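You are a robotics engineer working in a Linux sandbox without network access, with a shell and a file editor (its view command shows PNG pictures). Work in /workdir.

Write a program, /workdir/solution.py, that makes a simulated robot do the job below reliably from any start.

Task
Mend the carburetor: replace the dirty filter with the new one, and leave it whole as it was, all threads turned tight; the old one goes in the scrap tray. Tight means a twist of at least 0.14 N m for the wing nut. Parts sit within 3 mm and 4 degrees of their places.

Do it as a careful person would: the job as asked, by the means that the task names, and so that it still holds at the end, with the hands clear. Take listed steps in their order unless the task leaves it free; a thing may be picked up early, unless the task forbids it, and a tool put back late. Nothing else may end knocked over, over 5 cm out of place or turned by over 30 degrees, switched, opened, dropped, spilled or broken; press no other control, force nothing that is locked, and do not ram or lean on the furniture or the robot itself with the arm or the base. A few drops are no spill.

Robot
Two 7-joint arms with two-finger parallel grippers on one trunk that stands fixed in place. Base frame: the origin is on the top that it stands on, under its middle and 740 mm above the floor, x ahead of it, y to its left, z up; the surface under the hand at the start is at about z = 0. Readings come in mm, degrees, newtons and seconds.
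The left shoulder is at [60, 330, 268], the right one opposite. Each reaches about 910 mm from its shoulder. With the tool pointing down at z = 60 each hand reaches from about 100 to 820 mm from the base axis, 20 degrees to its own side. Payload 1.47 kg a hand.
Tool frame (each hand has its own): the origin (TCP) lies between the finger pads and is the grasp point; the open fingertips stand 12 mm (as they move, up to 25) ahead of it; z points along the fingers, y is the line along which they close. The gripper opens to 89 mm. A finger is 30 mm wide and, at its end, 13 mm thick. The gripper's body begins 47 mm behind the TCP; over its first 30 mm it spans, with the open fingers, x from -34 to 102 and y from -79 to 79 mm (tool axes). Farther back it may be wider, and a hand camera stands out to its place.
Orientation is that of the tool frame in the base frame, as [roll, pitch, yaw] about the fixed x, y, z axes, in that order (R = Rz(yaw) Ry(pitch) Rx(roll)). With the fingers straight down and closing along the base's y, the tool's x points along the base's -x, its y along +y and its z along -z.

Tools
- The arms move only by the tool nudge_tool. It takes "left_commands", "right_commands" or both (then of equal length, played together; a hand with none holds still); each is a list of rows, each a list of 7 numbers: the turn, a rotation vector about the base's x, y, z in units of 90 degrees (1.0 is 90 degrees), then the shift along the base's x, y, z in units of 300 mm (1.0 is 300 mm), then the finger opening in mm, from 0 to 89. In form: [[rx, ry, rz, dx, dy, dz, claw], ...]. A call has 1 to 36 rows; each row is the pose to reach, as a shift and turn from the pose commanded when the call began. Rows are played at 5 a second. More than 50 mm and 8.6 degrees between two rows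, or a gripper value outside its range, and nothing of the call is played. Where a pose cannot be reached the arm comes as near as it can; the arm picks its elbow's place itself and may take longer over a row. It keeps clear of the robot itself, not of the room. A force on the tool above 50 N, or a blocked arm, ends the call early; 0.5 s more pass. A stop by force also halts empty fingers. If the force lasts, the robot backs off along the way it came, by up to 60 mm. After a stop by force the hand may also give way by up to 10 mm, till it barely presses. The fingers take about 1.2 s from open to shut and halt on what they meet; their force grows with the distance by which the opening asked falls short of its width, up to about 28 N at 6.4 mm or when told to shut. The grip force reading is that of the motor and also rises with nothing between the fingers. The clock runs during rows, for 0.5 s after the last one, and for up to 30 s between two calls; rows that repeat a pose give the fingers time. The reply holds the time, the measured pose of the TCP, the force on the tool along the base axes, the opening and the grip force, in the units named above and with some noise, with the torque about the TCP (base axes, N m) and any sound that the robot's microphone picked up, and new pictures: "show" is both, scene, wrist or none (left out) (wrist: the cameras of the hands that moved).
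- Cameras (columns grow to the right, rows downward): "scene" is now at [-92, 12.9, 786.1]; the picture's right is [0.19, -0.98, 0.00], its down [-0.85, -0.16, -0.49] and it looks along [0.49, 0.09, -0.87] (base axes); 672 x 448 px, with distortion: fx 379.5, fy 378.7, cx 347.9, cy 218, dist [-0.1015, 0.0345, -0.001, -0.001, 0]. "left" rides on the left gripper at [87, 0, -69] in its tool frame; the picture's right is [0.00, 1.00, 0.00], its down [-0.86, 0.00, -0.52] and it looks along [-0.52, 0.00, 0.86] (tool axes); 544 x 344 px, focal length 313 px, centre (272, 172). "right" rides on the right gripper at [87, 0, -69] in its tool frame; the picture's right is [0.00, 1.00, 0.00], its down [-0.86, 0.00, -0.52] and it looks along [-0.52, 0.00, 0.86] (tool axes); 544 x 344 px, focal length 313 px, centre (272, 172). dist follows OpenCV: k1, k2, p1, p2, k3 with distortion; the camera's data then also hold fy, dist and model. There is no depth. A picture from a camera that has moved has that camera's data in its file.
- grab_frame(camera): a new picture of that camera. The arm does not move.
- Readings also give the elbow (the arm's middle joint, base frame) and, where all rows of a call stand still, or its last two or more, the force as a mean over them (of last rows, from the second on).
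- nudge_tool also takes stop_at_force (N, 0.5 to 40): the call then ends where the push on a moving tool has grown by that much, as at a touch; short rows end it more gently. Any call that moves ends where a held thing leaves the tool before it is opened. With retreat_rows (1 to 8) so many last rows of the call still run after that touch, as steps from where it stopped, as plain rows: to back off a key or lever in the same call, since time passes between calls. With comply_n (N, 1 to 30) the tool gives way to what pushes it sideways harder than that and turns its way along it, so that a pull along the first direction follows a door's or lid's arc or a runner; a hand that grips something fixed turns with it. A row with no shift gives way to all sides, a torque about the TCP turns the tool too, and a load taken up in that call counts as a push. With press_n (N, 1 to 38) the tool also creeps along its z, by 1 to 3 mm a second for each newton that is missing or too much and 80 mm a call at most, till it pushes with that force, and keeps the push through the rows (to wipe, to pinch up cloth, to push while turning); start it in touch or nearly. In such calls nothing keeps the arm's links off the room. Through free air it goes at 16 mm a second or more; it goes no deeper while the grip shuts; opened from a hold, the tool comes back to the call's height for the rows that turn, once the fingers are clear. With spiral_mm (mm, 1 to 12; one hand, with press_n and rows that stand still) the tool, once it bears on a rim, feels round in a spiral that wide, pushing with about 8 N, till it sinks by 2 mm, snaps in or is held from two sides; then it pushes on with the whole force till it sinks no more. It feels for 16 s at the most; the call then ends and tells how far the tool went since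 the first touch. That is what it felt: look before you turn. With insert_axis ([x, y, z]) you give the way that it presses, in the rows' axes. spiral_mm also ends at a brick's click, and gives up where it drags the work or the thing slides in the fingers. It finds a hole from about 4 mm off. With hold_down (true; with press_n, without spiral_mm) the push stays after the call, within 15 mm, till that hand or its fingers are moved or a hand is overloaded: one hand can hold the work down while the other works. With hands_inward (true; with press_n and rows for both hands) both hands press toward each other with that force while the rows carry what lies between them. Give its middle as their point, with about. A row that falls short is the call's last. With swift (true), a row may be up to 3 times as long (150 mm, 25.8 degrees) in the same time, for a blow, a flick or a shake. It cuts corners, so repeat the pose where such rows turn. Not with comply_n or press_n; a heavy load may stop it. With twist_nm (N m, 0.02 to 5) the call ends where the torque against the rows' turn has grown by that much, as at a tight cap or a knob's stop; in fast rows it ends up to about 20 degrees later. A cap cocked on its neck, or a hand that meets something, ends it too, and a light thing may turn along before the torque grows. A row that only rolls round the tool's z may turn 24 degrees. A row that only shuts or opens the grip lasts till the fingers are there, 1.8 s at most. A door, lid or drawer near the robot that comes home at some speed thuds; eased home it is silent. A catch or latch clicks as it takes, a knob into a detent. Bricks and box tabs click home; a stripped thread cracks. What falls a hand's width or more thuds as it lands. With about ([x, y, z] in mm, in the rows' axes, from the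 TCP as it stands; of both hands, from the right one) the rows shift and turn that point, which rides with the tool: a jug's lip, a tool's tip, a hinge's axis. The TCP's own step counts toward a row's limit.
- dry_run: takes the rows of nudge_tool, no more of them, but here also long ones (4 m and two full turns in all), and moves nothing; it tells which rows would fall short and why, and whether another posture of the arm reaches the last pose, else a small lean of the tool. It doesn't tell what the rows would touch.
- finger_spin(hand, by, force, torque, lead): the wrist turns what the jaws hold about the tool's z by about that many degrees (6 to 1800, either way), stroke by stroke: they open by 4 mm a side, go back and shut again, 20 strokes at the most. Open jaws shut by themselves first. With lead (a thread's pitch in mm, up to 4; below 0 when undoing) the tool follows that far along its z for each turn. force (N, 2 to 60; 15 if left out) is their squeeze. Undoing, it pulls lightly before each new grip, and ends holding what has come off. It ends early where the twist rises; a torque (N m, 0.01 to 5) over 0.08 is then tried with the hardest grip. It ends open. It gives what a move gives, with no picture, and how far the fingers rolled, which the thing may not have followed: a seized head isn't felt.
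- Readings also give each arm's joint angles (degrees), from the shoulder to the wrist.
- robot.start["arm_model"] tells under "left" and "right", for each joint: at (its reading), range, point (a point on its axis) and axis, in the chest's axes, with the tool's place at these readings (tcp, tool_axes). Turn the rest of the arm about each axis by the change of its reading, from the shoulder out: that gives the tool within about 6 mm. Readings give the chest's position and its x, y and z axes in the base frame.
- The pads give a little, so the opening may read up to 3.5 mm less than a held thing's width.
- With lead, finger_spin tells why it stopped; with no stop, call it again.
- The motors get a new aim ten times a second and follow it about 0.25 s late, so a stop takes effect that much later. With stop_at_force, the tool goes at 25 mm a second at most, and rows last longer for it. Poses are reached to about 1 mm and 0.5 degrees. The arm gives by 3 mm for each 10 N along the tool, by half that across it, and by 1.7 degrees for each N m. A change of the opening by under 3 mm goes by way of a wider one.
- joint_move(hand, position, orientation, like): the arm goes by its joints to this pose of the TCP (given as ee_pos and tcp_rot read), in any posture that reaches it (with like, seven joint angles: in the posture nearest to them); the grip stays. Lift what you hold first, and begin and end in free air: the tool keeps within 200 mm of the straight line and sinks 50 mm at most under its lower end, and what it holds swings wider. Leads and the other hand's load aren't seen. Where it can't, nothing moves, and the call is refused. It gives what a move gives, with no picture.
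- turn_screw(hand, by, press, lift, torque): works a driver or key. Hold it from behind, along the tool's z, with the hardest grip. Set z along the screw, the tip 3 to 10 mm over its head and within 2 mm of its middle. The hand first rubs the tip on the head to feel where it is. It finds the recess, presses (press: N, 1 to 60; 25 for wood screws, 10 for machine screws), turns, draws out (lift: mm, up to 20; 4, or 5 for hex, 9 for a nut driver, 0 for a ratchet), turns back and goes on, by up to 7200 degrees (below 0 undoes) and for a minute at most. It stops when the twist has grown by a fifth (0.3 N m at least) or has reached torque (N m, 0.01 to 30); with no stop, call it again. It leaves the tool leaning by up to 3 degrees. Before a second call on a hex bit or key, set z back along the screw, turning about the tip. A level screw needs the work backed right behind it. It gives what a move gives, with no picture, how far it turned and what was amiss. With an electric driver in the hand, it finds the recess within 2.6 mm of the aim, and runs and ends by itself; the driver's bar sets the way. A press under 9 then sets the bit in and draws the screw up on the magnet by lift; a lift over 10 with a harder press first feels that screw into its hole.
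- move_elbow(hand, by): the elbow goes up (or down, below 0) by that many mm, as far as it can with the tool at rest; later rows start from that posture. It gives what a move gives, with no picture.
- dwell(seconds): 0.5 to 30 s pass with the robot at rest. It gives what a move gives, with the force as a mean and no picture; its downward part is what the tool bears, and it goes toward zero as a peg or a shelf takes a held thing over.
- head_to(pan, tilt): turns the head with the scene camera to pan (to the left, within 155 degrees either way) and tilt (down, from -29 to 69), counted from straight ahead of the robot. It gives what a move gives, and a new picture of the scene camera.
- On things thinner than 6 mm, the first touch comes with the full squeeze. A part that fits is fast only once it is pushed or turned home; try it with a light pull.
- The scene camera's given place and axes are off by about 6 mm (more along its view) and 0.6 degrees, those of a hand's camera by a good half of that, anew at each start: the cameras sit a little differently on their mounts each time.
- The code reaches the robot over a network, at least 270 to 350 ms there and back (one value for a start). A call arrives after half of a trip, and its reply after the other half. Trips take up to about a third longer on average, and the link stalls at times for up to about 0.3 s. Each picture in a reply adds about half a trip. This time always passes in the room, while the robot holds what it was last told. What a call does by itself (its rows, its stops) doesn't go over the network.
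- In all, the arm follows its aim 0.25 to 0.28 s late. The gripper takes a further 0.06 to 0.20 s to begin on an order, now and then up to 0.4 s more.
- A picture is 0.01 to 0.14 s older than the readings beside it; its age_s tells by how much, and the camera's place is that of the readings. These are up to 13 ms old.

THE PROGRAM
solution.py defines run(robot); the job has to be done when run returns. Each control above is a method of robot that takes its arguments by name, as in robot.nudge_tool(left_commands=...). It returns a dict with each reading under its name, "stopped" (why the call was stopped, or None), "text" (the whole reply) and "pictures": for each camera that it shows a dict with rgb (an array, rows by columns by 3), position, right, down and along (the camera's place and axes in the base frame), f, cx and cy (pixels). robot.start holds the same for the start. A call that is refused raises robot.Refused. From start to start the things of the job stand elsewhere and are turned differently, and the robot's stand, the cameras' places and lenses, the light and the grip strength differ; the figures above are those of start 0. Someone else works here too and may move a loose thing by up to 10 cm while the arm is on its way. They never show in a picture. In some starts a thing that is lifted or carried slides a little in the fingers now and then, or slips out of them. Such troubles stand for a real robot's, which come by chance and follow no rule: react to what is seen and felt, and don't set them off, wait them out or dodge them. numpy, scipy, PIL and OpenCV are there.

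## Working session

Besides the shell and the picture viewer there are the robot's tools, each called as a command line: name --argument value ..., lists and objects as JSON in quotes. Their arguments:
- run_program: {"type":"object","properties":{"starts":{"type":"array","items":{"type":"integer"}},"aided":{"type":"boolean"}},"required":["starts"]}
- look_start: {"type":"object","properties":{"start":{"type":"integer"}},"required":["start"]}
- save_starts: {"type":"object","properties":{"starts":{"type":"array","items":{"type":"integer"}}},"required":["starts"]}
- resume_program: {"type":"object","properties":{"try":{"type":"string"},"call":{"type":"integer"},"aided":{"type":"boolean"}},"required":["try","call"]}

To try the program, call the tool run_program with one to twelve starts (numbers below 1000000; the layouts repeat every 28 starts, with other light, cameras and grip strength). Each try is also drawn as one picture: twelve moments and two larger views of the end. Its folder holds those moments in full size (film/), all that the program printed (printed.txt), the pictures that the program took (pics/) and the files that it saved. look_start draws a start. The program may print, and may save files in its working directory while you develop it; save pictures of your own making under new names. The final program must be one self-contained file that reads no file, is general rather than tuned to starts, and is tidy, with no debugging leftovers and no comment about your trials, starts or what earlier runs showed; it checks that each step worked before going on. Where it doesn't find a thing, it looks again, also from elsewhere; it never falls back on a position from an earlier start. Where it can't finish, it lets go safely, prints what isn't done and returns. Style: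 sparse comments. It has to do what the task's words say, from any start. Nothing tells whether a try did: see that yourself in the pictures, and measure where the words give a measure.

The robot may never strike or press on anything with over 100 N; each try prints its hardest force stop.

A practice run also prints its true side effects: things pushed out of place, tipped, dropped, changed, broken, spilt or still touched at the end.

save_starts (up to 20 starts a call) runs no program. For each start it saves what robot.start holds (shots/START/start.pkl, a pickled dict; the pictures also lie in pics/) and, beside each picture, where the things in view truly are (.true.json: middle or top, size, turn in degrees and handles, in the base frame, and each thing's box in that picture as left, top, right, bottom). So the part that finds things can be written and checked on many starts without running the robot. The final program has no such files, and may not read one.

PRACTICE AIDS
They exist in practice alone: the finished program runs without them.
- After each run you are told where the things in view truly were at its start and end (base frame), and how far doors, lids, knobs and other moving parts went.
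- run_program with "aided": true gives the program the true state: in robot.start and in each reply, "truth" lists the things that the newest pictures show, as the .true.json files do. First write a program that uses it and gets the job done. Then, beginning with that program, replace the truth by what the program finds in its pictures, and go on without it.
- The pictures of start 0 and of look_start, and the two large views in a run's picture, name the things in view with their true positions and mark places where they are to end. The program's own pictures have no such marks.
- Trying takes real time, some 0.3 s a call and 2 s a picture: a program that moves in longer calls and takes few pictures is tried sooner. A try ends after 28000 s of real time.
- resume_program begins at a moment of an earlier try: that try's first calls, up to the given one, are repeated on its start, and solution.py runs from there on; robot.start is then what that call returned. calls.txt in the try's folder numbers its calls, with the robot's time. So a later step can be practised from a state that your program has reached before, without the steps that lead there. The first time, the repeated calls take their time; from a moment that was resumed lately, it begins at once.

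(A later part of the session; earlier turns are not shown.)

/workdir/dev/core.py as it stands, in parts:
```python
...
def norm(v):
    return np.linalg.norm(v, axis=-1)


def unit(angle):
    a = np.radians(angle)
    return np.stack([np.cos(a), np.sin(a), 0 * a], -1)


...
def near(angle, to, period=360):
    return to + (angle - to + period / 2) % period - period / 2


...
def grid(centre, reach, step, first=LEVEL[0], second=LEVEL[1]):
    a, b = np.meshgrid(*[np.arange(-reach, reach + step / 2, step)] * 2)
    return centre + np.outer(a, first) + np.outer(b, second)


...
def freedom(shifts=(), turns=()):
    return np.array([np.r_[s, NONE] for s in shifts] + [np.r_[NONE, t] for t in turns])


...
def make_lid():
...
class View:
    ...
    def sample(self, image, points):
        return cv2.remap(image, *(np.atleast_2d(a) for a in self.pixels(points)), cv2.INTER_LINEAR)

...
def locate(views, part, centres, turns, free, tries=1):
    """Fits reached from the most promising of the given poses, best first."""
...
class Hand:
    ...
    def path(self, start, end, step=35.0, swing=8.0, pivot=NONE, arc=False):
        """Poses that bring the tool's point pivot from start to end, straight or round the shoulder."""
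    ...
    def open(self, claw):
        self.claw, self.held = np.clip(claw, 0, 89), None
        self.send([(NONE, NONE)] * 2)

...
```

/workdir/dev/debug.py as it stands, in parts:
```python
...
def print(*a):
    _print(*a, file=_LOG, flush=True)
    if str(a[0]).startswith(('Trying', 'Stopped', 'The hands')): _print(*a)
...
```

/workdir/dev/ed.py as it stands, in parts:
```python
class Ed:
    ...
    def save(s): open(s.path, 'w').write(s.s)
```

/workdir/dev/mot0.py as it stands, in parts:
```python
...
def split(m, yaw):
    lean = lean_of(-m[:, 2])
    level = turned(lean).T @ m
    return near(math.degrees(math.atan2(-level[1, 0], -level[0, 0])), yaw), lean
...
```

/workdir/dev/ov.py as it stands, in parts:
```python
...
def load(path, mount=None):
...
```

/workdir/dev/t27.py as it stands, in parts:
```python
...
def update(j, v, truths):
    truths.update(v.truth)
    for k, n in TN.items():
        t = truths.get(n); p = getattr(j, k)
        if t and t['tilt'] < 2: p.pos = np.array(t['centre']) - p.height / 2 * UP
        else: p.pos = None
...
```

```bash
cd /workdir && sed -n 660,945p solution.py; tail -30 runs/060_start100/log.txt
```

```text
        self.left.park()
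        self.right.park()
        yield self.scene()
        for pan in (-35, 35, 0):
            yield View(self.robot.head_to(pan=pan, tilt=62)['pictures']['scene'], self.head_mount)

    def level_fits(self, views, part, around, reach, heights, tries=3):
        centres = np.vstack([grid(around * FLAT + z * UP, reach, 10) for z in heights])
        if part is self.tray:
            return locate(views, part, np.repeat(centres, 3, 0), rz(RNG.uniform(0, 90, 3 * len(centres))),
                          freedom(8 * LEVEL[:2], [8 * UP]), tries)
        return locate(views, part, centres, rz(heading(part.turn[:, 0])), freedom(8 * LEVEL[:2]), tries)

    def tilted_fits(self, views, part, around, reach, count=200000):
        """The part is tried at any tilt anywhere, and again leaning against the carburetor."""
        way, flip = RNG.uniform(0, 360, count), 180 * (RNG.uniform(0, 1, count) < 0.4 * (part is self.lid))
        anywhere = around * FLAT + RNG.uniform(-reach, reach, (count, 3)) * FLAT
        beside = self.stud + RNG.uniform(80, 140, (count, 1)) * unit(way + RNG.normal(0, 12, count))
        on_top = norm(anywhere - self.stud) < RNG.uniform(40, 130, count)
        fits = []
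        for centres, tilt, floor in (
                (anywhere, 90 * RNG.uniform(0, 1, count) ** 1.5, on_top * RNG.uniform(PAN - 30, STUD_TOP, count)),
                (beside, RNG.uniform(40, 88, count), 0)):
            turns = turned((tilt + flip)[:, None] * unit(way + 90)) @ rz(heading(part.turn[:, 0]))
            centres[:, 2] = floor + part.depth(turns)
            best = np.flatnonzero(self.on_bench(centres))
            best = best[np.argsort(-score(views, part, 8, centres[best], turns[best], 13))[:count // 10]]
            fits += locate(views, part, centres[best], turns[best], freedom(8 * LEVEL, 8 * LEVEL[:2]), 8)
        return [fit for fit in fits if fit.good(0.4, 0.25) and fit.pos[2] > part.depth(fit.turn) - 15]

    def nut_fits(self, views, around, reach, count=27000):
        """The nut is tried, standing and lying, wherever the picture is busy on top of a thing or amid bare bench."""
        view = views[0]
        size = round(28 * view.focal[0] / norm(around - view.eye))
        busy = cv2.GaussianBlur(norm(view.field('any', 0.7)), (0, 0), size / 5) - norm(view.field('any', size / 5))
        ring = cv2.circle(np.zeros((2 * size + 1,) * 2, np.float32), (size, size), size, 1)
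        bare = ramp(cv2.filter2D(view.tone('green') + view.tone('yellow'), -1, ring / ring.sum()), 0.65, 0.85)

        def likely(points):
            on_sight = points + (view.eye - points) * ((LID_SEAT - points[:, 2:]) / (view.eye[2] - points[:, 2:]))
            shown = norm((on_sight - self.stud) * FLAT) > 78
            return np.where(points[:, 2] > PAN, 1, shown * view.sample(bare, points)[0]) * self.on_bench(points)

        points = grid(around * FLAT, reach, 3)
        points = np.vstack([points, points + np.outer(self.ground(points, self.nut).clip(0, NUT_SEAT), UP)])
        chance = (view.sample(busy, points + 8 * UP)[0].clip(0) * likely(points + 8 * UP)) ** 2 + 1e-12
        middle = points[RNG.choice(len(points), count, p=chance / chance.sum())] + RNG.normal(0, 2, (count, 3)) * FLAT
        tilt, roll, lift = RNG.choice(NUT_RESTS, count).T
        turns = rz(RNG.uniform(0, 360, count)) @ turned(np.outer(tilt, LEVEL[0])) @ rz(roll)
        centres = middle + np.outer(lift, UP) - 8 * turns[:, :, 2] * FLAT
        fits = locate(views, self.nut, centres, turns, freedom(3 * LEVEL[:2], [10 * UP]), 10)
        return [fit for fit in fits if likely(fit.pos + 8 * fit.turn[None, :, 2]) > 0.5]

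    def unclutter(self, view, part):
        """The round parts look alike. Hide the others, if they show uncovered where they are known to be."""
        round_parts = self.lid, self.old, self.new
        for other in round_parts * (part in round_parts):
            if other is not part and other.pos is not None:
                fit = locate([view], other, other.pos, other.turn, freedom(3 * LEVEL[:2]))[0]
                if fit.good(0.7, 0):
                    view.hide([fit.pos + np.vstack([circle(89, -8), circle(other.radius + 4, other.rings[0][2] + 2)])])
        return view

    def search(self, views, part, around, reach):
        if part is self.nut:
            return self.nut_fits(views, around, reach)
        heights = {self.tray: [0], self.lid: [0, LID_SEAT]}.get(part, [0, PAN])
        fits = self.level_fits(views, part, around, reach, heights)
        if part is not self.tray and not fits[0].good(0.8):
            fits += self.tilted_fits(views, part, around, reach)
        return sorted(fits, key=lambda fit: -fit.score * fit.edges)

    def guesses(self, part):
        last = self.stud if part.pos is None else part.pos
        if part.pos is not None:
            yield last * FLAT + self.ground(last[None], part) * UP
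        if part is not self.nut:        # too small for the head's camera
            for view in self.overviews():
                fits = self.search([self.unclutter(view, part)], part, self.stud, 450)
                yield from [fit.pos for fit in fits if fit.good(0.45) and self.on_bench(fit.pos)][:2]
        across = PLAN[self.bench > 0][:, 1]
        across = np.linspace(across.min() + 180, across.max() - 180, 7)     # furniture may stand beside the bench
        places = np.array([(self.stud[0] + x, y, 0) for x in (-90, 40, 170) for y in across])
        for i in np.argsort(np.concatenate([norm(places - last * FLAT) + 150 * again for again in range(3)])):
            yield places[i % len(places)]

    def hover(self, target, hands, avoid):
        """Take a picture of this place from above, at a yaw unlike those to avoid."""
        options = []
        for hand, yaw in itertools.product(self.hands, range(0, 360, 15)):
            axes = attitude(yaw, NONE)
            pos = target * FLAT + (0.45 * (TRAVEL - CAMERA[2] - target[2]) - CAMERA[0]) * axes[:, 0] + TRAVEL * UP
            sight = np.linspace(target + 60 * UP, pos + axes @ CAMERA, 20)
            cost = 10 * (self.clearance(sight, None) < 15).sum() + 500 * (hand not in hands)
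            options.append((cost + sum(3 * max(0, 80 - abs(near(yaw - a, 0))) for a in avoid), hand, pos, axes, 80))
        best = self.choose(options, None)
        if best is None:
            return None
        _, hand, pos, axes, opening = best
        self.use(hand).claw = opening
        hand.travel(pos, axes)
        return hand.look()

    def find(self, part, hands):
        looked = {}
        for guess in self.guesses(part):
            part.pos, yaws, views = None, looked.setdefault(tuple(guess), []), []
            for _ in range(3):
                view = self.hover(guess, hands, yaws)
                if view is None:
                    break
                views.insert(0, self.unclutter(view, part))
                fit = next(iter(self.search(views, part, guess, 150)), None)
                if not (fit and fit.good(0.4, 0.25)):
                    yaws.append(self.hand.yaw)
                    break
                if norm((fit.pos - guess) * FLAT) > 60:
                    views = []
                elif self.settle(views, part, fit):
                    return
                else:
                    yaws.append(self.hand.yaw)
                guess = fit.pos
        raise Stuck(f'the {part.name} is not to be found')

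    def settle(self, views, part, fit):
        """Accept a fit: one view will do for a thing that stands level, a tilted one takes two."""
        if part is self.nut:
            free = freedom(LEVEL[:2], [3 * UP]) if fit.pos[2] < 1 else freedom(2 * LEVEL, 4 * LEVEL)
            fit = locate(views, part, fit.pos, fit.turn, free)[0]
        elif part is not self.tray:
            loose = locate(views, part, fit.pos, fit.turn, freedom(2 * LEVEL, 2 * fit.turn.T[:2]))[0]
            standing = fit.turn[2, 2] > 0.9999 and fit.pos[2] < 5 and fit.good(0.7)
            if not (standing and loose.turn[2, 2] > 0.999 and loose.pos[2] < 2.5):
                fit = loose
        if not fit.good() or (len(views) < 2 and not (fit.turn[2, 2] > 0.9994 and fit.good(0.66))):
            return False
        part.pos, part.turn = fit.pos, fit.turn
        return True

    def track(self, part, slack=0, hidden=()):
        """Follow a part that may have been pushed along the bench. Tells how far it is from where it was."""
        free = freedom(3 * LEVEL[:2], [5 * UP] if part in (self.nut, self.tray) else [])
        view = self.unclutter(self.hand.look().hide(hidden), part)
        fit = locate([view], part, grid(part.pos, 40, 3), part.turn, free, 2)[0]
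        if not fit.good(0.45 if part is self.tray else 0.6, 0.08):
            raise Slipped(f'the {part.name} is no longer there')
        moved = norm(fit.pos - part.pos)
        if moved > slack:
            part.pos, part.turn = fit.pos, fit.turn
        return moved

    def check_hold(self):
        """Measure how the part sits between the pads."""
        hand = self.hand
        part, (x, y, z) = hand.held, hand.axes.T
        view = hand.look()
        shifts, free = grid(NONE, 20, 1.5, x, z), freedom([1.5 * x, y, 1.5 * z], [2 * y])
        if part is self.nut:        # too small for its distance to show
            across = np.cross(y, part.pos + 9 * UP - view.eye) / norm(part.pos - view.eye)
            shifts, free = np.outer(np.arange(-10, 11), across), freedom([1.5 * across, y], [6 * z])
        for swings in ([0], range(-30, 31, 6)):
            spin = turned(np.outer(np.repeat(swings, len(shifts)), y))
            seeds = hand.pos + spin @ (part.pos - hand.pos) + np.tile(shifts, (len(swings), 1))
            fit = locate([view], part, seeds, spin @ part.turn, free, 3)[0]
            if fit.good(0.6, 0.15):
                break
        if not fit.good(0.5, 0.15):
            raise Slipped(f'the {part.name} sits badly in the hand')
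        part.pos, part.turn = fit.pos, fit.turn
        hand.hold(part)

    def calibrate(self, hand, part, poses, known):
        """Find how the hand's camera sits on its mount from views of a part on the stud, and the stud if unknown."""
        views, seen = [], []
        for yaw, height in poses:
            hand.travel(self.stud - 10 * unit(yaw) + height * UP, attitude(yaw, NONE))
            view = hand.look()
            fit = locate([view], part, grid(part.pos, 40, 4), LEVEL, freedom(4 * LEVEL), 2)[0]
            if not fit.good():
                return None
            if not known:
                self.stud = fit.pos * FLAT
                part.pos = self.stud + part.pos[2] * UP
            views.append(view)
            seen.append(view.axes @ (fit.pos - view.eye))

        def errors(x):
            stud = part.pos + np.r_[x[6:], 0]
            rows = [x / [4, 4, 4, 0.3, 0.3, 0.3, *[0.1 if known else 10] * 2]]
            for view, spot in zip(views, seen):
                view.remount(x[:6])
                rows.append((view.axes @ (stud - view.eye) - spot) / [0.25, 0.25, 0.5])
            return np.concatenate(rows)

        x = least_squares(errors, np.zeros(8), loss='soft_l1').x
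        if np.abs(errors(x)).max() > 8:
            return None
        hand.mount = x[:6]
        if not known:
            self.stud = self.stud + np.r_[x[6:], 0]
        return views

    def survey(self):
        hand = self.right
        for view in self.overviews():
            rough = self.level_fits([view], self.lid, np.array([300, 0, 0]), 500, [LID_SEAT])[0]
            if not rough.good() or hand.strain(rough.pos + 100 * UP, attitude(hand.mid_yaw(rough.pos), NONE)) > 100:
                continue
            self.lid.pos, self.stud = rough.pos, rough.pos * FLAT
            mid = hand.mid_yaw(self.stud)
            poses = [(mid + 125, 310), (mid + 35, 245), (mid - 55, 300), (mid - 145, 245)]
            views = self.calibrate(hand, self.lid, poses, False)
            if views and self.nut_on_stud(views, NUT_SEAT):
                break
            hand.park()
        else:
            raise Stuck('the carburetor and its wing nut are not to be found')
        self.lid.pos, self.old.pos = self.stud + LID_SEAT * UP, self.stud + PAN * UP
        self.head_mount[:3] = view.axes @ (self.lid.pos - rough.pos)
        view.remount(self.head_mount)
        self.bare(view)
        for part in (self.new, self.tray):
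            fit = self.level_fits([view], part, self.stud, 450, [0])[0]
            if fit.good():
                part.pos, part.turn = fit.pos, fit.turn
        if self.new.pos is None:
            self.find(self.new, [hand])

    # ---- picking and placing

    def best_grip(self, part, hands, grips):
        options = []
        for grip in grips:
            pos, axes = part.pos + part.turn @ grip.point, part.turn @ grip.axes
            if not any(norm(pos - p) < 12 and (axes * a).sum() > 2.6 for p, a in self.blocked):
                options += [(grip.cost + 800 * (hand not in hands), hand, pos, axes, grip.opening, grip)
                            for hand in self.hands]
        return self.choose(options, part)

    def pick(self, part, hands, grips, look=True):
        for _ in range(4):
            best = self.best_grip(part, hands, grips)
            if best is None:
                raise Slipped(f'the {part.name} is out of reach')
            _, hand, pos, axes, _, grip = best
            self.use(hand).claw = grip.opening
            hand.travel(pos - APPROACH * axes[:, 2], axes)
            if not look or self.track(part) < 4:
                break
        else:
            raise Slipped(f'the {part.name} does not keep still')
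        pos, axes = part.pos + part.turn @ grip.point, part.turn @ grip.axes
        hand.travel(pos - 40 * axes[:, 2], axes)
        if hand.touch(pos, 6) and norm(hand.pos - pos) > 3:
            self.blocked.append((pos, axes))
            raise Slipped(f'the hand met something above the {part.name}')
        if hand.pinch(grip.width) < -4:
            raise Slipped(f'missed the {part.name}')
        part.pos = part.pos + hand.axes[:, 1] * ((hand.pos - pos) @ hand.axes[:, 1])
        hand.hold(part)
        hand.go(hand.aim - 15 * hand.axes[:, 2], step=5)

    def over(self, goal, yaw):
        """The hand's pose that stands the held part level at the goal."""
        axes = attitude(yaw, NONE)
        tilt = lean_of((axes @ self.hand.twist)[:, 2])
        if norm(tilt) > 2.5:
            axes = turned(-tilt) @ axes
        return goal - axes @ self.hand.offset, axes

    def carry(self, goal, above, rolls=range(-165, 166, 3), look=True):
        """Bring the held part to a height above the goal. Tells the yaw it is held at."""
        hand, part = self.hand, self.hand.held
        options = []
        for yaw in hand.mid_yaw(goal) + np.array(rolls):
            pos, axes = self.over(goal, yaw)
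            as_it_was = abs(heading((axes @ hand.twist)[:, 0])) if part is self.lid else 0
            options.append((as_it_was, hand, pos, axes, hand.width + 20, yaw))
        best = options[0] if len(options) == 1 else self.choose(options, part)
        if best is None:
            self.taken.append(goal)
            raise Slipped(f'no room to set the {part.name} down')
        yaw = best[-1]
        pos, axes = self.over(goal, yaw)
        hand.travel(pos * FLAT + hand.cruise * UP, axes)
  pic 119 left
  search new filter [344.8 363.7   0. ] t0 e0.51 c0.09 s0.30 sc0.02 | [410.8 331.5  98. ] t0 e0.38 c0.10 s0.43 sc0.03 | [344.5 257.3   0. ] t0 e0.38 c0.07 s0.50 sc0.03 12.6s
  . l nudge 3  [527.9, 323.5, 319.6] a195 l0 w 79.4 F [-0.8  0.3 -0.7] Mz 0.0 j3 -25 j7 16 el 102 t 1928.7
  . l joint 0  [395.8, 564.9, 380.1] a105 l0 w 79.4 F [-0.2  0.5 -0.7] Mz -0.02 j3 -48 j7 -96 el 10 t 1931.9
  . r nudge 22  [339.6, -440.5, 259.3] a-270 l0 w 80.1 F [ 0.2  0.  -0.4] Mz 0.01 j3 -7 j7 73 el -64 t 1937.2
   pred 30 el -65 vs -64 dq [ 1  0 -1  0  0  0  0]
  pic 120 right
  search new filter [ 393.5 -285.7    0. ] t0 e0.08 c0.00 s0.00 sc0.01 | [ 136.2 -177.2   98. ] t0 e0.00 c0.00 s0.00 sc0.00 | [ 421.8 -299.7    0. ] t0 e0.09 c0.00 s0.28 sc-0.00 11.2s
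  . r nudge 3  [339.6, -439.9, 320.0] a-270 l0 w 80.1 F [ 0.7 -0.8  0. ] Mz 0.0 j3 -6 j7 73 el -63 t 1950.4
  . r joint 0  [395.9, -564.5, 380.1] a-105 l0 w 80.1 F [ 0.5  1.1 -0.4] Mz 0.0 j3 -46 j7 -97 el 15 t 1954.8
  . l nudge 26  [308.7, 497.3, 259.9] a300 l0 w 79.4 F [-0.7  0.  -0.8] Mz 0.01 j3 -9 j7 91 el -61 t 1960.8
   pred 20 el -62 vs -61 dq [ 1  0 -1  0  0  0  0]
  pic 121 left
  search new filter [311.  364.6   0. ] t0 e0.28 c0.20 s0.43 sc0.02 | [248.4 364.3   0. ] t0 e0.23 c0.13 s0.45 sc0.01 | [266.9 432.3  98. ] t0 e0.15 c0.12 s0.70 sc0.01 13.6s
  . l nudge 3  [308.9, 498.2, 320.7] a300 l0 w 79.4 F [ 0.8 -0.6 -0.1] Mz -0.03 j3 -8 j7 91 el -62 t 1975.8
  . l joint 0  [396.2, 565.5, 380.4] a105 l0 w 79.4 F [ 0.4  0.3 -0.6] Mz -0.01 j3 -47 j7 -97 el 17 t 1980.4
  . r nudge 13  [528.5, -395.2, 259.5] a-195 l0 w 80.1 F [-0.1  0.6 -0.6] Mz 0.02 j3 -30 j7 7 el 111 t 1984.0
   pred 0 el 110 vs 111 dq [ 1  0 -1  0  0  0  0]
  pic 122 right
  search new filter [ 431.5 -269.3    0. ] t0 e0.26 c0.00 s0.00 sc0.02 | [ 625.8 -503.     0. ] t0 e0.18 c0.00 s0.28 sc0.01 | [ 467.7 -258.8    0. ] t0 e0.14 c0.00 s0.45 sc0.00 10.6s
  . r nudge 3  [528.9, -395.1, 319.5] a-195 l0 w 80.1 F [-0.6  0.   0.3] Mz -0.02 j3 -29 j7 7 el 107 t 1995.1
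  . r joint 0  [396.3, -565.2, 379.3] a-105 l0 w 80.1 F [-0.5 -0.2  0.3] Mz 0.0 j3 -48 j7 -96 el 12 t 1998.1
  . l nudge 11  [416.6, 414.2, 260.1] a30 l0 w 79.4 F [0.1 0.5 1.1] Mz 0.0 j3 -45 j7 -143 el -7 t 2001.2
   pred 0 el -8 vs -7 dq [0 0 0 0 0 0 0]
  pic 123 left
  search new filter [314.2 345.1   0. ] t0 e0.29 c0.26 s0.28 sc0.02 | [335.4 344.2   0. ] t0 e0.23 c0.16 s0.38 sc0.02 | [380.1 596.3  98. ] t0 e0.14 c0.00 s0.38 sc0.00 8.4s
find RAISED Stuck('the new filter is not to be found')
Stopped the new filter is not to be found
  . l nudge 3  [416.9, 412.6, 319.5] a30 l0 w 79.4 F [0.8 0.  0.2] Mz 0.0 j3 -42 j7 -143 el -10 t 2010.8
  . l joint 0  [395.7, 565.5, 379.9] a105 l0 w 79.4 F [ 0.5 -0.4  0.2] Mz -0.04 j3 -46 j7 -97 el 12 t 2012.8
```

run_program --starts '[200,201,202,203,204,205,206,207,208,209,210,211]' --aided false

```text
start 200: the program ran to its end; ended at 580 s after 275 calls; force stops 0; side effects: none; picture: runs/061_start200/film.png
truly, at the start (base frame, mm): new filter middle [285.0, -148.0, 25.0], turned 154.0 degrees; air cleaner top middle [300.0, 30.0, 159.0], turned 90.0 degrees; wing nut middle [300.0, 30.0, 184.0], turned 90.0 degrees; dirty filter middle [300.0, 30.0, 123.0], turned 90.0 degrees; air scrap top [280.0, 310.0, 4.0], turned 90.0 degrees; scrap tray middle [280.0, 310.0, 18.0], turned 90.0 degrees
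truly, at the end (base frame, mm): new filter middle [299.0, 30.0, 123.0], turned 153.0 degrees; air cleaner top middle [301.0, 31.0, 158.0], turned 89.0 degrees; wing nut middle [300.0, 30.0, 183.0], turned 46.0 degrees; dirty filter middle [280.0, 309.0, 29.0], turned 75.0 degrees; air scrap top [280.0, 310.0, 4.0], turned 90.0 degrees

start 201: the program ran to its end; ended at 630 s after 291 calls; force stops 0; side effects: none; picture: runs/061_start201/film.png
truly, at the start (base frame, mm): new filter middle [282.0, -168.0, 25.0], turned 86.0 degrees; air cleaner top middle [300.0, 30.0, 159.0], turned 90.0 degrees; wing nut middle [300.0, 30.0, 184.0], turned 90.0 degrees; dirty filter middle [300.0, 30.0, 123.0], turned 90.0 degrees; air scrap top [280.0, 310.0, 4.0], turned 90.0 degrees; scrap tray middle [280.0, 310.0, 18.0], turned 90.0 degrees
truly, at the end (base frame, mm): new filter middle [300.0, 30.0, 123.0], turned 84.0 degrees; air cleaner top middle [300.0, 31.0, 158.0], turned 80.0 degrees; wing nut middle [300.0, 30.0, 183.0], turned -131.0 degrees; dirty filter middle [279.0, 308.0, 29.0], turned 92.0 degrees; air scrap top [280.0, 310.0, 4.0], turned 90.0 degrees

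start 202: the program ran to its end; ended at 623 s after 297 calls; force stops 0; side effects: none; picture: runs/061_start202/film.png
truly, at the start (base frame, mm): new filter middle [216.0, -120.0, 25.0], turned 53.0 degrees; air cleaner top middle [300.0, 130.0, 159.0], turned 90.0 degrees; wing nut middle [300.0, 130.0, 184.0], turned 90.0 degrees; dirty filter middle [300.0, 130.0, 123.0], turned 90.0 degrees; air scrap top [280.0, 410.0, 4.0], turned 90.0 degrees; scrap tray middle [280.0, 410.0, 18.0], turned 90.0 degrees
truly, at the end (base frame, mm): new filter middle [301.0, 130.0, 123.0], turned 47.0 degrees; air cleaner top middle [300.0, 131.0, 158.0], turned 89.0 degrees; wing nut middle [300.0, 130.0, 183.0], turned -129.0 degrees; dirty filter middle [278.0, 409.0, 29.0], turned 100.0 degrees; air scrap top [280.0, 410.0, 4.0], turned 90.0 degrees; scrap tray middle [280.0, 410.0, 18.0], turned 90.0 degrees
Trying again: missed the wing nut.

start 203: the program ran to its end; ended at 592 s after 284 calls; force stops 0; side effects: none; picture: runs/061_start203/film.png
truly, at the start (base frame, mm): new filter middle [208.0, -161.0, 25.0], turned 51.0 degrees; air cleaner top middle [300.0, 130.0, 159.0], turned 90.0 degrees; wing nut middle [300.0, 130.0, 184.0], turned 90.0 degrees; dirty filter middle [300.0, 130.0, 123.0], turned 90.0 degrees; air scrap top [280.0, 410.0, 4.0], turned 90.0 degrees
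truly, at the end (base frame, mm): new filter middle [300.0, 130.0, 123.0], turned 51.0 degrees; air cleaner top middle [299.0, 130.0, 158.0], turned 90.0 degrees; wing nut middle [300.0, 130.0, 183.0], turned -127.0 degrees; dirty filter middle [279.0, 410.0, 29.0], turned 99.0 degrees; air scrap top [280.0, 410.0, 4.0], turned 90.0 degrees; scrap tray middle [280.0, 410.0, 18.0], turned 90.0 degrees

start 204: the program ran to its end; ended at 636 s after 304 calls; force stops 0; side effects: none; picture: runs/061_start204/film.png
truly, at the start (base frame, mm): new filter middle [302.0, -143.0, 25.0], turned 64.0 degrees; air cleaner top middle [300.0, 80.0, 159.0], turned 90.0 degrees; wing nut middle [300.0, 80.0, 184.0], turned 90.0 degrees; dirty filter middle [300.0, 80.0, 123.0], turned 90.0 degrees; air scrap top [280.0, 360.0, 4.0], turned 90.0 degrees; scrap tray middle [280.0, 360.0, 18.0], turned 90.0 degrees
truly, at the end (base frame, mm): new filter middle [300.0, 80.0, 123.0], turned 65.0 degrees; air cleaner top middle [300.0, 81.0, 158.0], turned 81.0 degrees; wing nut middle [300.0, 80.0, 183.0], turned -134.0 degrees; dirty filter middle [280.0, 359.0, 29.0], turned 69.0 degrees; air scrap top [280.0, 360.0, 4.0], turned 90.0 degrees; scrap tray middle [280.0, 360.0, 18.0], turned 90.0 degrees
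Trying again: the lid slipped out.
Trying again: the lid is no longer there.

start 205: the program ran to its end; ended at 583 s after 276 calls; force stops 0; side effects: none; picture: runs/061_start205/film.png
truly, at the start (base frame, mm): new filter middle [180.0, -174.0, 25.0], turned 90.0 degrees; air cleaner top middle [300.0, 130.0, 159.0], turned 90.0 degrees; wing nut middle [300.0, 130.0, 184.0], turned 90.0 degrees; dirty filter middle [300.0, 130.0, 123.0], turned 90.0 degrees; scrap tray middle [280.0, 410.0, 18.0], turned 90.0 degrees
truly, at the end (base frame, mm): new filter middle [301.0, 131.0, 123.0], turned 90.0 degrees; air cleaner top middle [301.0, 130.0, 158.0], turned 90.0 degrees; wing nut middle [300.0, 130.0, 183.0], turned 54.0 degrees; dirty filter middle [280.0, 408.0, 29.0], turned 99.0 degrees; air scrap top [280.0, 410.0, 4.0], turned 90.0 degrees; scrap tray middle [280.0, 410.0, 18.0], turned 90.0 degrees

start 206: the program ran to its end; ended at 604 s after 280 calls; force stops 0; side effects: none; picture: runs/061_start206/film.png
truly, at the start (base frame, mm): new filter middle [351.0, -178.0, 25.0], turned 148.0 degrees; air cleaner top middle [300.0, 30.0, 159.0], turned 90.0 degrees; wing nut middle [300.0, 30.0, 184.0], turned 90.0 degrees; dirty filter middle [300.0, 30.0, 123.0], turned 90.0 degrees; air scrap top [280.0, 310.0, 4.0], turned 90.0 degrees; scrap tray middle [280.0, 310.0, 18.0], turned 90.0 degrees
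truly, at the end (base frame, mm): new filter middle [300.0, 30.0, 123.0], turned 148.0 degrees; air cleaner top middle [300.0, 30.0, 158.0], turned 89.0 degrees; wing nut middle [300.0, 30.0, 183.0], turned -128.0 degrees; dirty filter middle [279.0, 309.0, 29.0], turned -77.0 degrees; air scrap top [280.0, 310.0, 4.0], turned 90.0 degrees

start 207: the program ran to its end; ended at 611 s after 294 calls; force stops 0; side effects: none; picture: runs/061_start207/film.png
truly, at the start (base frame, mm): new filter middle [307.0, -162.0, 25.0], turned 150.0 degrees; air cleaner top middle [300.0, 80.0, 159.0], turned 90.0 degrees; wing nut middle [300.0, 80.0, 184.0], turned 90.0 degrees; dirty filter middle [300.0, 80.0, 123.0], turned 90.0 degrees; air scrap top [280.0, 360.0, 4.0], turned 90.0 degrees; scrap tray middle [280.0, 360.0, 18.0], turned 90.0 degrees
truly, at the end (base frame, mm): new filter middle [300.0, 80.0, 123.0], turned 150.0 degrees; air cleaner top middle [301.0, 80.0, 158.0], turned 87.0 degrees; wing nut middle [300.0, 80.0, 183.0], turned -130.0 degrees; dirty filter middle [278.0, 358.0, 29.0], turned 65.0 degrees; air scrap top [280.0, 360.0, 4.0], turned 90.0 degrees; scrap tray middle [280.0, 360.0, 18.0], turned 90.0 degrees
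Trying again: the lid slipped out.

start 208: the program ran to its end; ended at 577 s after 274 calls; force stops 0; side effects: none; picture: runs/061_start208/film.png
truly, at the start (base frame, mm): new filter middle [323.0, -172.0, 25.0], turned -104.0 degrees; air cleaner top middle [300.0, 30.0, 159.0], turned 90.0 degrees; wing nut middle [300.0, 30.0, 184.0], turned 90.0 degrees; dirty filter middle [300.0, 30.0, 123.0], turned 90.0 degrees; air scrap top [280.0, 310.0, 4.0], turned 90.0 degrees
truly, at the end (base frame, mm): new filter middle [300.0, 30.0, 123.0], turned -104.0 degrees; air cleaner top middle [300.0, 30.0, 158.0], turned 89.0 degrees; wing nut middle [300.0, 30.0, 183.0], turned 48.0 degrees; dirty filter middle [279.0, 314.0, 29.0], turned -55.0 degrees; air scrap top [280.0, 310.0, 4.0], turned 90.0 degrees

start 209: the program ran to its end; ended at 585 s after 279 calls; force stops 0; side effects: none; picture: runs/061_start209/film.png
truly, at the start (base frame, mm): new filter middle [329.0, -165.0, 25.0], turned -77.0 degrees; air cleaner top middle [300.0, 30.0, 159.0], turned 90.0 degrees; wing nut middle [300.0, 30.0, 184.0], turned 90.0 degrees; dirty filter middle [300.0, 30.0, 123.0], turned 90.0 degrees; air scrap top [280.0, 310.0, 4.0], turned 90.0 degrees
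truly, at the end (base frame, mm): new filter middle [301.0, 30.0, 123.0], turned -77.0 degrees; air cleaner top middle [301.0, 30.0, 158.0], turned 89.0 degrees; wing nut middle [300.0, 30.0, 183.0], turned -132.0 degrees; dirty filter middle [278.0, 310.0, 29.0], turned -2.0 degrees; air scrap top [280.0, 310.0, 4.0], turned 90.0 degrees

start 210: the program ran to its end; ended at 604 s after 280 calls; force stops 0; side effects: none; picture: runs/061_start210/film.png
truly, at the start (base frame, mm): new filter middle [238.0, -242.0, 25.0], turned 151.0 degrees; air cleaner top middle [300.0, 30.0, 159.0], turned 90.0 degrees; wing nut middle [300.0, 30.0, 184.0], turned 90.0 degrees; dirty filter middle [300.0, 30.0, 123.0], turned 90.0 degrees; air scrap top [280.0, 310.0, 4.0], turned 90.0 degrees; scrap tray middle [280.0, 310.0, 18.0], turned 90.0 degrees
truly, at the end (base frame, mm): new filter middle [301.0, 30.0, 123.0], turned 151.0 degrees; air cleaner top middle [300.0, 30.0, 158.0], turned 89.0 degrees; wing nut middle [300.0, 30.0, 183.0], turned -129.0 degrees; dirty filter middle [280.0, 310.0, 29.0], turned 142.0 degrees; air scrap top [280.0, 310.0, 4.0], turned 90.0 degrees

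start 211: the program ran to its end; ended at 588 s after 279 calls; force stops 0; side effects: none; picture: runs/061_start211/film.png
truly, at the start (base frame, mm): new filter middle [309.0, -193.0, 25.0], turned -65.0 degrees; air cleaner top middle [300.0, 30.0, 159.0], turned 90.0 degrees; wing nut middle [300.0, 30.0, 184.0], turned 90.0 degrees; dirty filter middle [300.0, 30.0, 123.0], turned 90.0 degrees; air scrap top [280.0, 310.0, 4.0], turned 90.0 degrees; scrap tray middle [280.0, 310.0, 18.0], turned 90.0 degrees
truly, at the end (base frame, mm): new filter middle [300.0, 29.0, 123.0], turned -67.0 degrees; air cleaner top middle [301.0, 31.0, 158.0], turned 89.0 degrees; wing nut middle [300.0, 30.0, 183.0], turned -126.0 degrees; dirty filter middle [278.0, 309.0, 29.0], turned -3.0 degrees; air scrap top [280.0, 310.0, 4.0], turned 90.0 degrees
```

View /workdir/runs/061_start204/film.png

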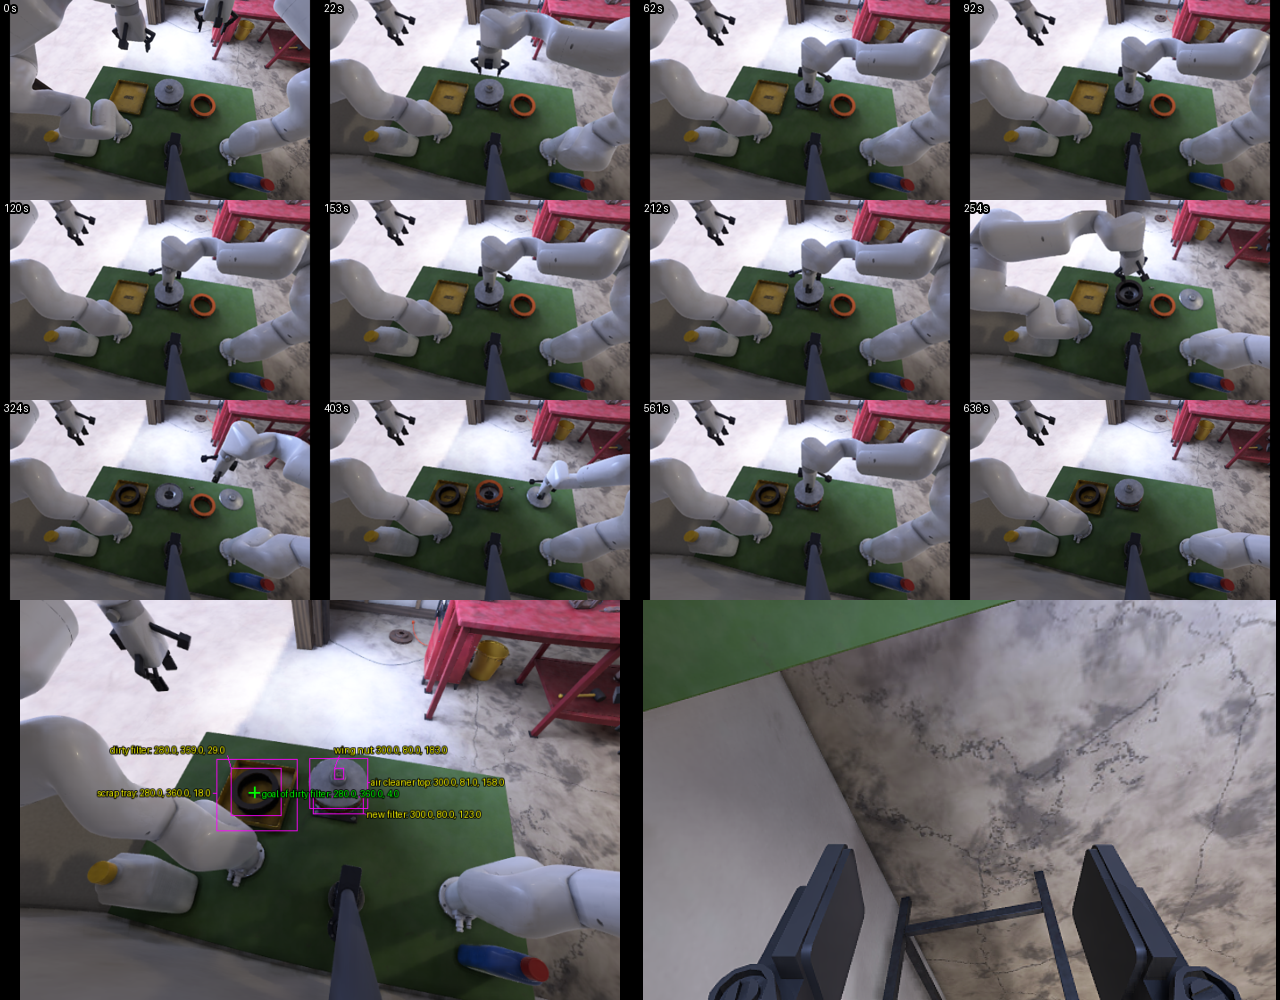

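```bash
cd /workdir && ls runs/061_start201 runs/061_start201/pics | head -80; tail -25 runs/061_start201/calls.txt | cut -c1-260
```

```text
runs/061_start201:
calls.txt
film
film.png
pics
printed.txt
solution.py

runs/061_start201/pics:
000_left.json
000_left.png
000_right.json
000_right.png
000_scene.json
000_scene.png
003_scene.json
003_scene.png
006_right.json
006_right.png
010_right.json
010_right.png
014_right.json
014_right.png
018_right.json
018_right.png
103_scene.json
103_scene.png
106_right.json
106_right.png
116_right.json
116_right.png
118_right.json
118_right.png
120_right.json
120_right.png
126_scene.json
126_scene.png
129_right.json
129_right.png
138_right.json
138_right.png
143_left.json
143_left.png
147_left.json
147_left.png
150_left.json
150_left.png
152_left.json
152_left.png
155_left.json
155_left.png
157_left.json
157_left.png
160_left.json
160_left.png
168_left.json
168_left.png
169_left.json
169_left.png
178_left.json
178_left.png
179_left.json
179_left.png
184_right.json
184_right.png
187_right.json
187_right.png
195_right.json
195_right.png
197_right.json
197_right.png
205_right.json
205_right.png
207_right.json
207_right.png
210_right.json
210_right.png
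218_right.json
218_right.png
220_right.json
267 585.8 s nudge_tool
268 592.8 s nudge_tool
269 595.1 s nudge_tool
270 598.2 s nudge_tool
271 600.2 s nudge_tool
272 602.0 s nudge_tool
273 603.3 s nudge_tool
274 604.6 s nudge_tool
275 605.8 s nudge_tool
276 607.1 s nudge_tool
277 608.4 s nudge_tool
278 609.6 s nudge_tool
279 610.9 s nudge_tool
280 612.2 s nudge_tool
281 613.4 s nudge_tool
282 614.7 s nudge_tool
283 616.0 s nudge_tool
284 617.3 s nudge_tool
285 618.5 s nudge_tool
286 619.8 s nudge_tool
287 622.7 s nudge_tool
288 624.0 s nudge_tool
289 624.3 s grab_frame
290 626.5 s nudge_tool
291 629.9 s joint_move
```

```bash
cd /workdir && ls runs/061_start201/pics/*.png | tr '\n' ' ' | sed 's#runs/061_start201/pics/##g'; python3 - <<'E'
from PIL import Image
import glob
r='runs/061_start201/pics/'
names=['010_right','018_right','116_right','118_right','207_right','210_right','218_right','220_right','289_right']
W=Image.new('RGB',(544*3,344*3))
for i,n in enumerate(names):
    try: W.paste(Image.open(r+n+'.png'),(544*(i%3),344*(i//3)))
    except Exception as e: print(e)
W.save('dev/lid201.png')
E
```

```text
000_left.png 000_right.png 000_scene.png 003_scene.png 006_right.png 010_right.png 014_right.png 018_right.png 103_scene.png 106_right.png 116_right.png 118_right.png 120_right.png 126_scene.png 129_right.png 138_right.png 143_left.png 147_left.png 150_left.png 152_left.png 155_left.png 157_left.png 160_left.png 168_left.png 169_left.png 178_left.png 179_left.png 184_right.png 187_right.png 195_right.png 197_right.png 205_right.png 207_right.png 210_right.png 218_right.png 220_right.png 227_right.png 229_right.png 232_right.png 240_right.png 242_right.png 249_right.png 251_right.png 262_right.png 334_right.png [Errno 2] No such file or directory: 'runs/061_start201/pics/289_right.png'
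```

View /workdir/dev/lid201.png

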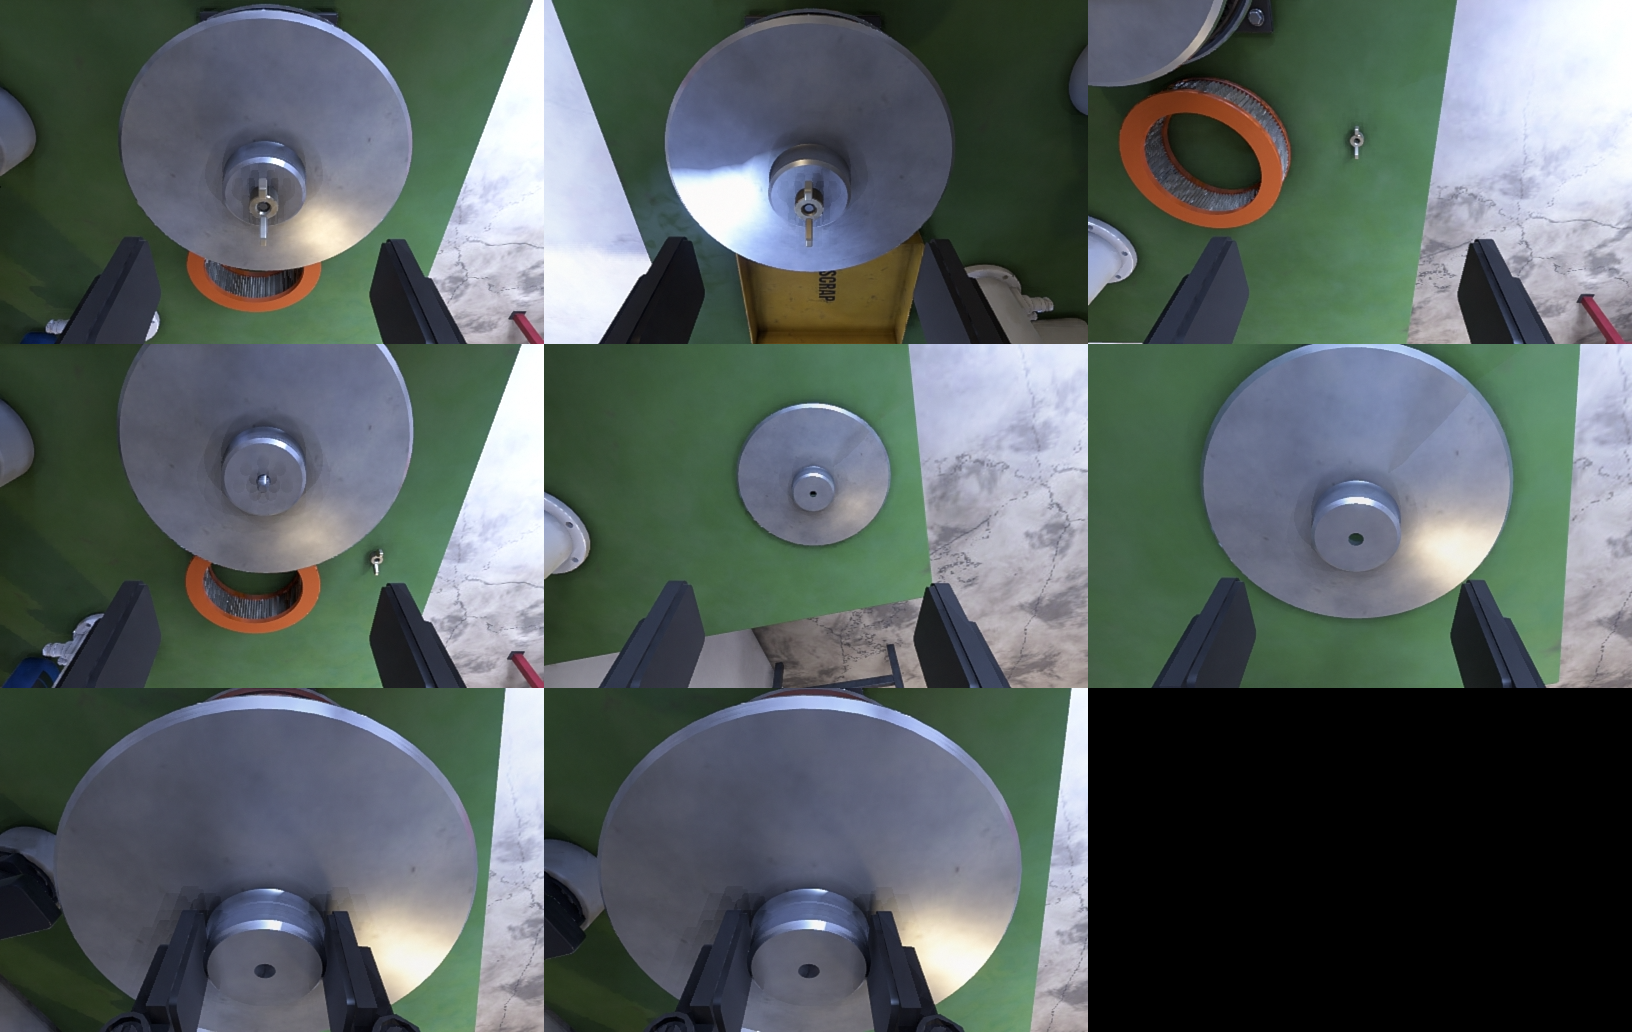

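```bash
cd /workdir && python3 - <<'E'
import json,glob,math,os
for s in (201,204,207,200):
    print(s)
    for f in sorted(glob.glob(f'runs/061_start{s}/pics/*_right.json')):
        d=json.load(open(f))
        d=d.get('camera',d)
        n=int(os.path.basename(f)[:3])
        if 100<n<260:
            r=d['right']; p=d['position']; a=d['along']
            import numpy as np
            r=np.array(r);a=np.array(a);dn=np.array(d['down'])
            # tool axes from camera axes
            z=0.86*a-0.52*dn; x=-0.52*a-0.86*dn
            z/=np.linalg.norm(z);x/=np.linalg.norm(x)
            tcp=np.array(p)-87*x+69*z
            print('  ',n,np.round(tcp),round(math.degrees(math.atan2(-x[1],-x[0])),1))
E
```

```text
201
   106 [ 443. -153.  258.] -89.2
   116 [442. -94. 258.] -89.9
   118 [304.  10. 259.] -89.9
   120 [303.  31. 236.] -89.9
   129 [ 409. -356.  261.] -91.1
   138 [ 412. -295.  261.] -90.0
   184 [ 300. -110.  258.] -105.0
   187 [ 347. -185.  101.] -105.1
   195 [369.  12. 261.] -105.7
   197 [368.  13. 162.] -105.7
   205 [300.   7. 258.] -105.2
   207 [ 427. -297.  260.] -105.2
   210 [ 410. -354.   93.] -106.4
   218 [301.  32. 261.] -105.9
   220 [302.  33. 231.] -105.9
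   227 [294.   8. 260.] -104.9
   229 [457. -94. 259.] -104.9
   232 [ 441. -155.   82.] -90.1
   240 [299.  30. 260.] -3.9
   242 [302.  29. 220.] -3.9
   249 [301.  30. 259.] -3.9
   251 [298.  31. 221.] -3.5
204
   106 [441. -61. 260.] -90.8
   115 [440.  -0. 259.] -89.8
   118 [299.  59. 260.] -89.9
   120 [298.  81. 238.] -89.9
   129 [ 405. -351.  258.] -90.4
   138 [ 405. -291.  260.] -89.9
   182 [319. -85. 259.] -104.8
   186 [ 368. -161.  101.] -104.8
   193 [366.  60. 260.] -105.3
   196 [366.  60. 170.] -105.3
   203 [291.  57. 260.] -105.1
   205 [ 420. -291.  259.] -105.0
   209 [ 403. -351.   95.] -105.0
   217 [ 419. -291.  259.] -105.0
   221 [ 404. -349.   95.] -105.4
   224 [ 420. -290.  260.] -104.9
   226 [ 415. -201.  258.] -104.9
   229 [ 398. -259.   95.] -105.3
   237 [298.  81. 259.] -105.2
   239 [300.  81. 230.] -105.2
   245 [294.  60. 259.] -105.2
   248 [456.  -3. 260.] -105.2
   251 [439. -59.  83.] -90.9
   258 [299.  79. 260.] -0.2
207
   106 [428. -64. 260.] -93.4
   116 [430.  -4. 260.] -90.1
   118 [297.  60. 258.] -90.1
   120 [297.  81. 236.] -90.2
   129 [ 406. -371.  259.] -90.6
   138 [ 405. -309.  261.] -89.9
   183 [ 318. -104.  261.] -105.0
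   186 [ 373. -179.  100.] -105.0
   194 [365.  63. 262.] -105.0
   196 [366.  61. 164.] -105.0
   204 [293.  59. 260.] -105.1
   206 [ 422. -311.  261.] -105.1
   209 [ 405. -372.   93.] -105.5
   218 [ 421. -311.  259.] -104.7
   221 [ 398. -369.   94.] -105.1
   229 [298.  83. 260.] -105.1
   231 [298.  83. 228.] -105.1
   238 [294.  59. 260.] -105.1
   240 [446.  -7. 261.] -105.1
   243 [429. -65.  81.] -92.6
   251 [297.  80. 260.] -0.3
   253 [298.  80. 220.] -0.4
200
   105 [443. -90. 260.] -89.9
   107 [300.   6. 258.] -89.9
   109 [301.  29. 237.] -90.0
   118 [ 411. -340.  260.] -88.6
   127 [ 411. -280.  260.] -90.0
   174 [303. -93. 259.] -105.0
   177 [ 351. -166.  100.] -105.0
   185 [368.  10. 261.] -105.8
   187 [367.   9. 166.] -105.8
   194 [294.   9. 259.] -105.0
   197 [ 427. -282.  258.] -105.0
   200 [ 409. -341.   94.] -103.7
   208 [301.  31. 259.] -105.5
   210 [301.  31. 228.] -105.5
   216 [296.   8. 260.] -105.2
   218 [461. -91. 259.] -105.2
   222 [ 444. -151.   81.] -89.2
   229 [300.  30. 260.] -4.1
   231 [300.  29. 218.] -4.1
   242 [300.  29. 230.] 86.2
```

```bash
cd /workdir && cat > dev/lidyaw.py <<'E'
import sys,json,glob,os,numpy as np,cv2
sys.path.insert(0,'/workdir/dev')
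import core as c
from PIL import Image
def load(f):
    d=json.load(open(f.replace('.png','.json'))); d=d.get('camera',d)
    p={k:np.array(d[k],float) for k in('position','right','down','along')}
    p.update(f=d['f'],cx=d['cx'],cy=d['cy'],rgb=np.array(Image.open(f).convert('RGB')))
    return c.View(p,np.zeros(6))
lid=c.make_lid()
def unwrap(v,guess):
    fit=c.locate([v],lid,c.grid(np.array(guess,float),40,4),c.LEVEL,c.freedom(4*c.LEVEL),2)[0]
    r=np.arange(28,80,0.5)[:,None]; a=np.arange(0,360,0.5)[None,:]
    z=15+(r-24)*(7.3-15)/(83.1-24)
    pts=fit.pos+r[...,None]*c.unit(a)+z[...,None]*c.UP
    g=np.log(v.rgb.mean(2)+10).astype(np.float32)
    im=v.sample(g,pts); ok=v.sample(v.clear,pts)
    hp=cv2.GaussianBlur(im,(0,0),1.5)-cv2.GaussianBlur(im,(0,0),6)
    hp=np.where(abs(hp)<0.03,hp,0)*(ok>0.99)
    return hp,fit
run,cy=sys.argv[1],float(sys.argv[2])
ref,_=unwrap(load(f'runs/{run}/pics/010_right.png'),(300,cy,143))
for arg in sys.argv[3:]:
    n,*g=arg.split(',')
    hp,fit=unwrap(load(f'runs/{run}/pics/{n}_right.png'),[float(x) for x in g] or (300,cy,143))
    cc=np.fft.irfft(np.fft.rfft(hp)*np.conj(np.fft.rfft(ref))).sum(0)
    k=cc.argmax()
    print(n,np.round(fit.pos),'yaw',c.near(k/2,0),'z',round(cc.max()/cc.std(),1))
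E
python3 dev/lidyaw.py 061_start201 30 006 018 118 138,409,-356,0 207,409,-356,0 210,409,-356,0 218,300,30,220 220,300,30,190 227 240 242 249 251 262 334
```

```text
006 [303.  29. 148.] yaw 0.0 z 9.8
018 [303.  32. 147.] yaw 0.5 z 9.8
118 [299.  28. 147.] yaw 0.0 z 9.9
138 [ 410. -358.    4.] yaw -1.0 z 10.3
207 [ 409. -357.    4.] yaw -1.0 z 9.9
210 [ 408. -356.    4.] yaw -1.0 z 9.5
218 [297.  27. 224.] yaw -9.0 z 9.1
220 [298.  28. 194.] yaw -9.0 z 9.2
227 [298.  29. 147.] yaw -9.5 z 10.3
240 [303.  29. 148.] yaw -9.5 z 7.9
242 [303.  28. 147.] yaw -9.5 z 8.3
249 [303.  29. 148.] yaw -9.5 z 7.9
251 [303.  29. 147.] yaw -9.5 z 8.3
262 [303.  33. 147.] yaw -9.0 z 9.9
334 [297.  32. 147.] yaw -9.5 z 9.7
```

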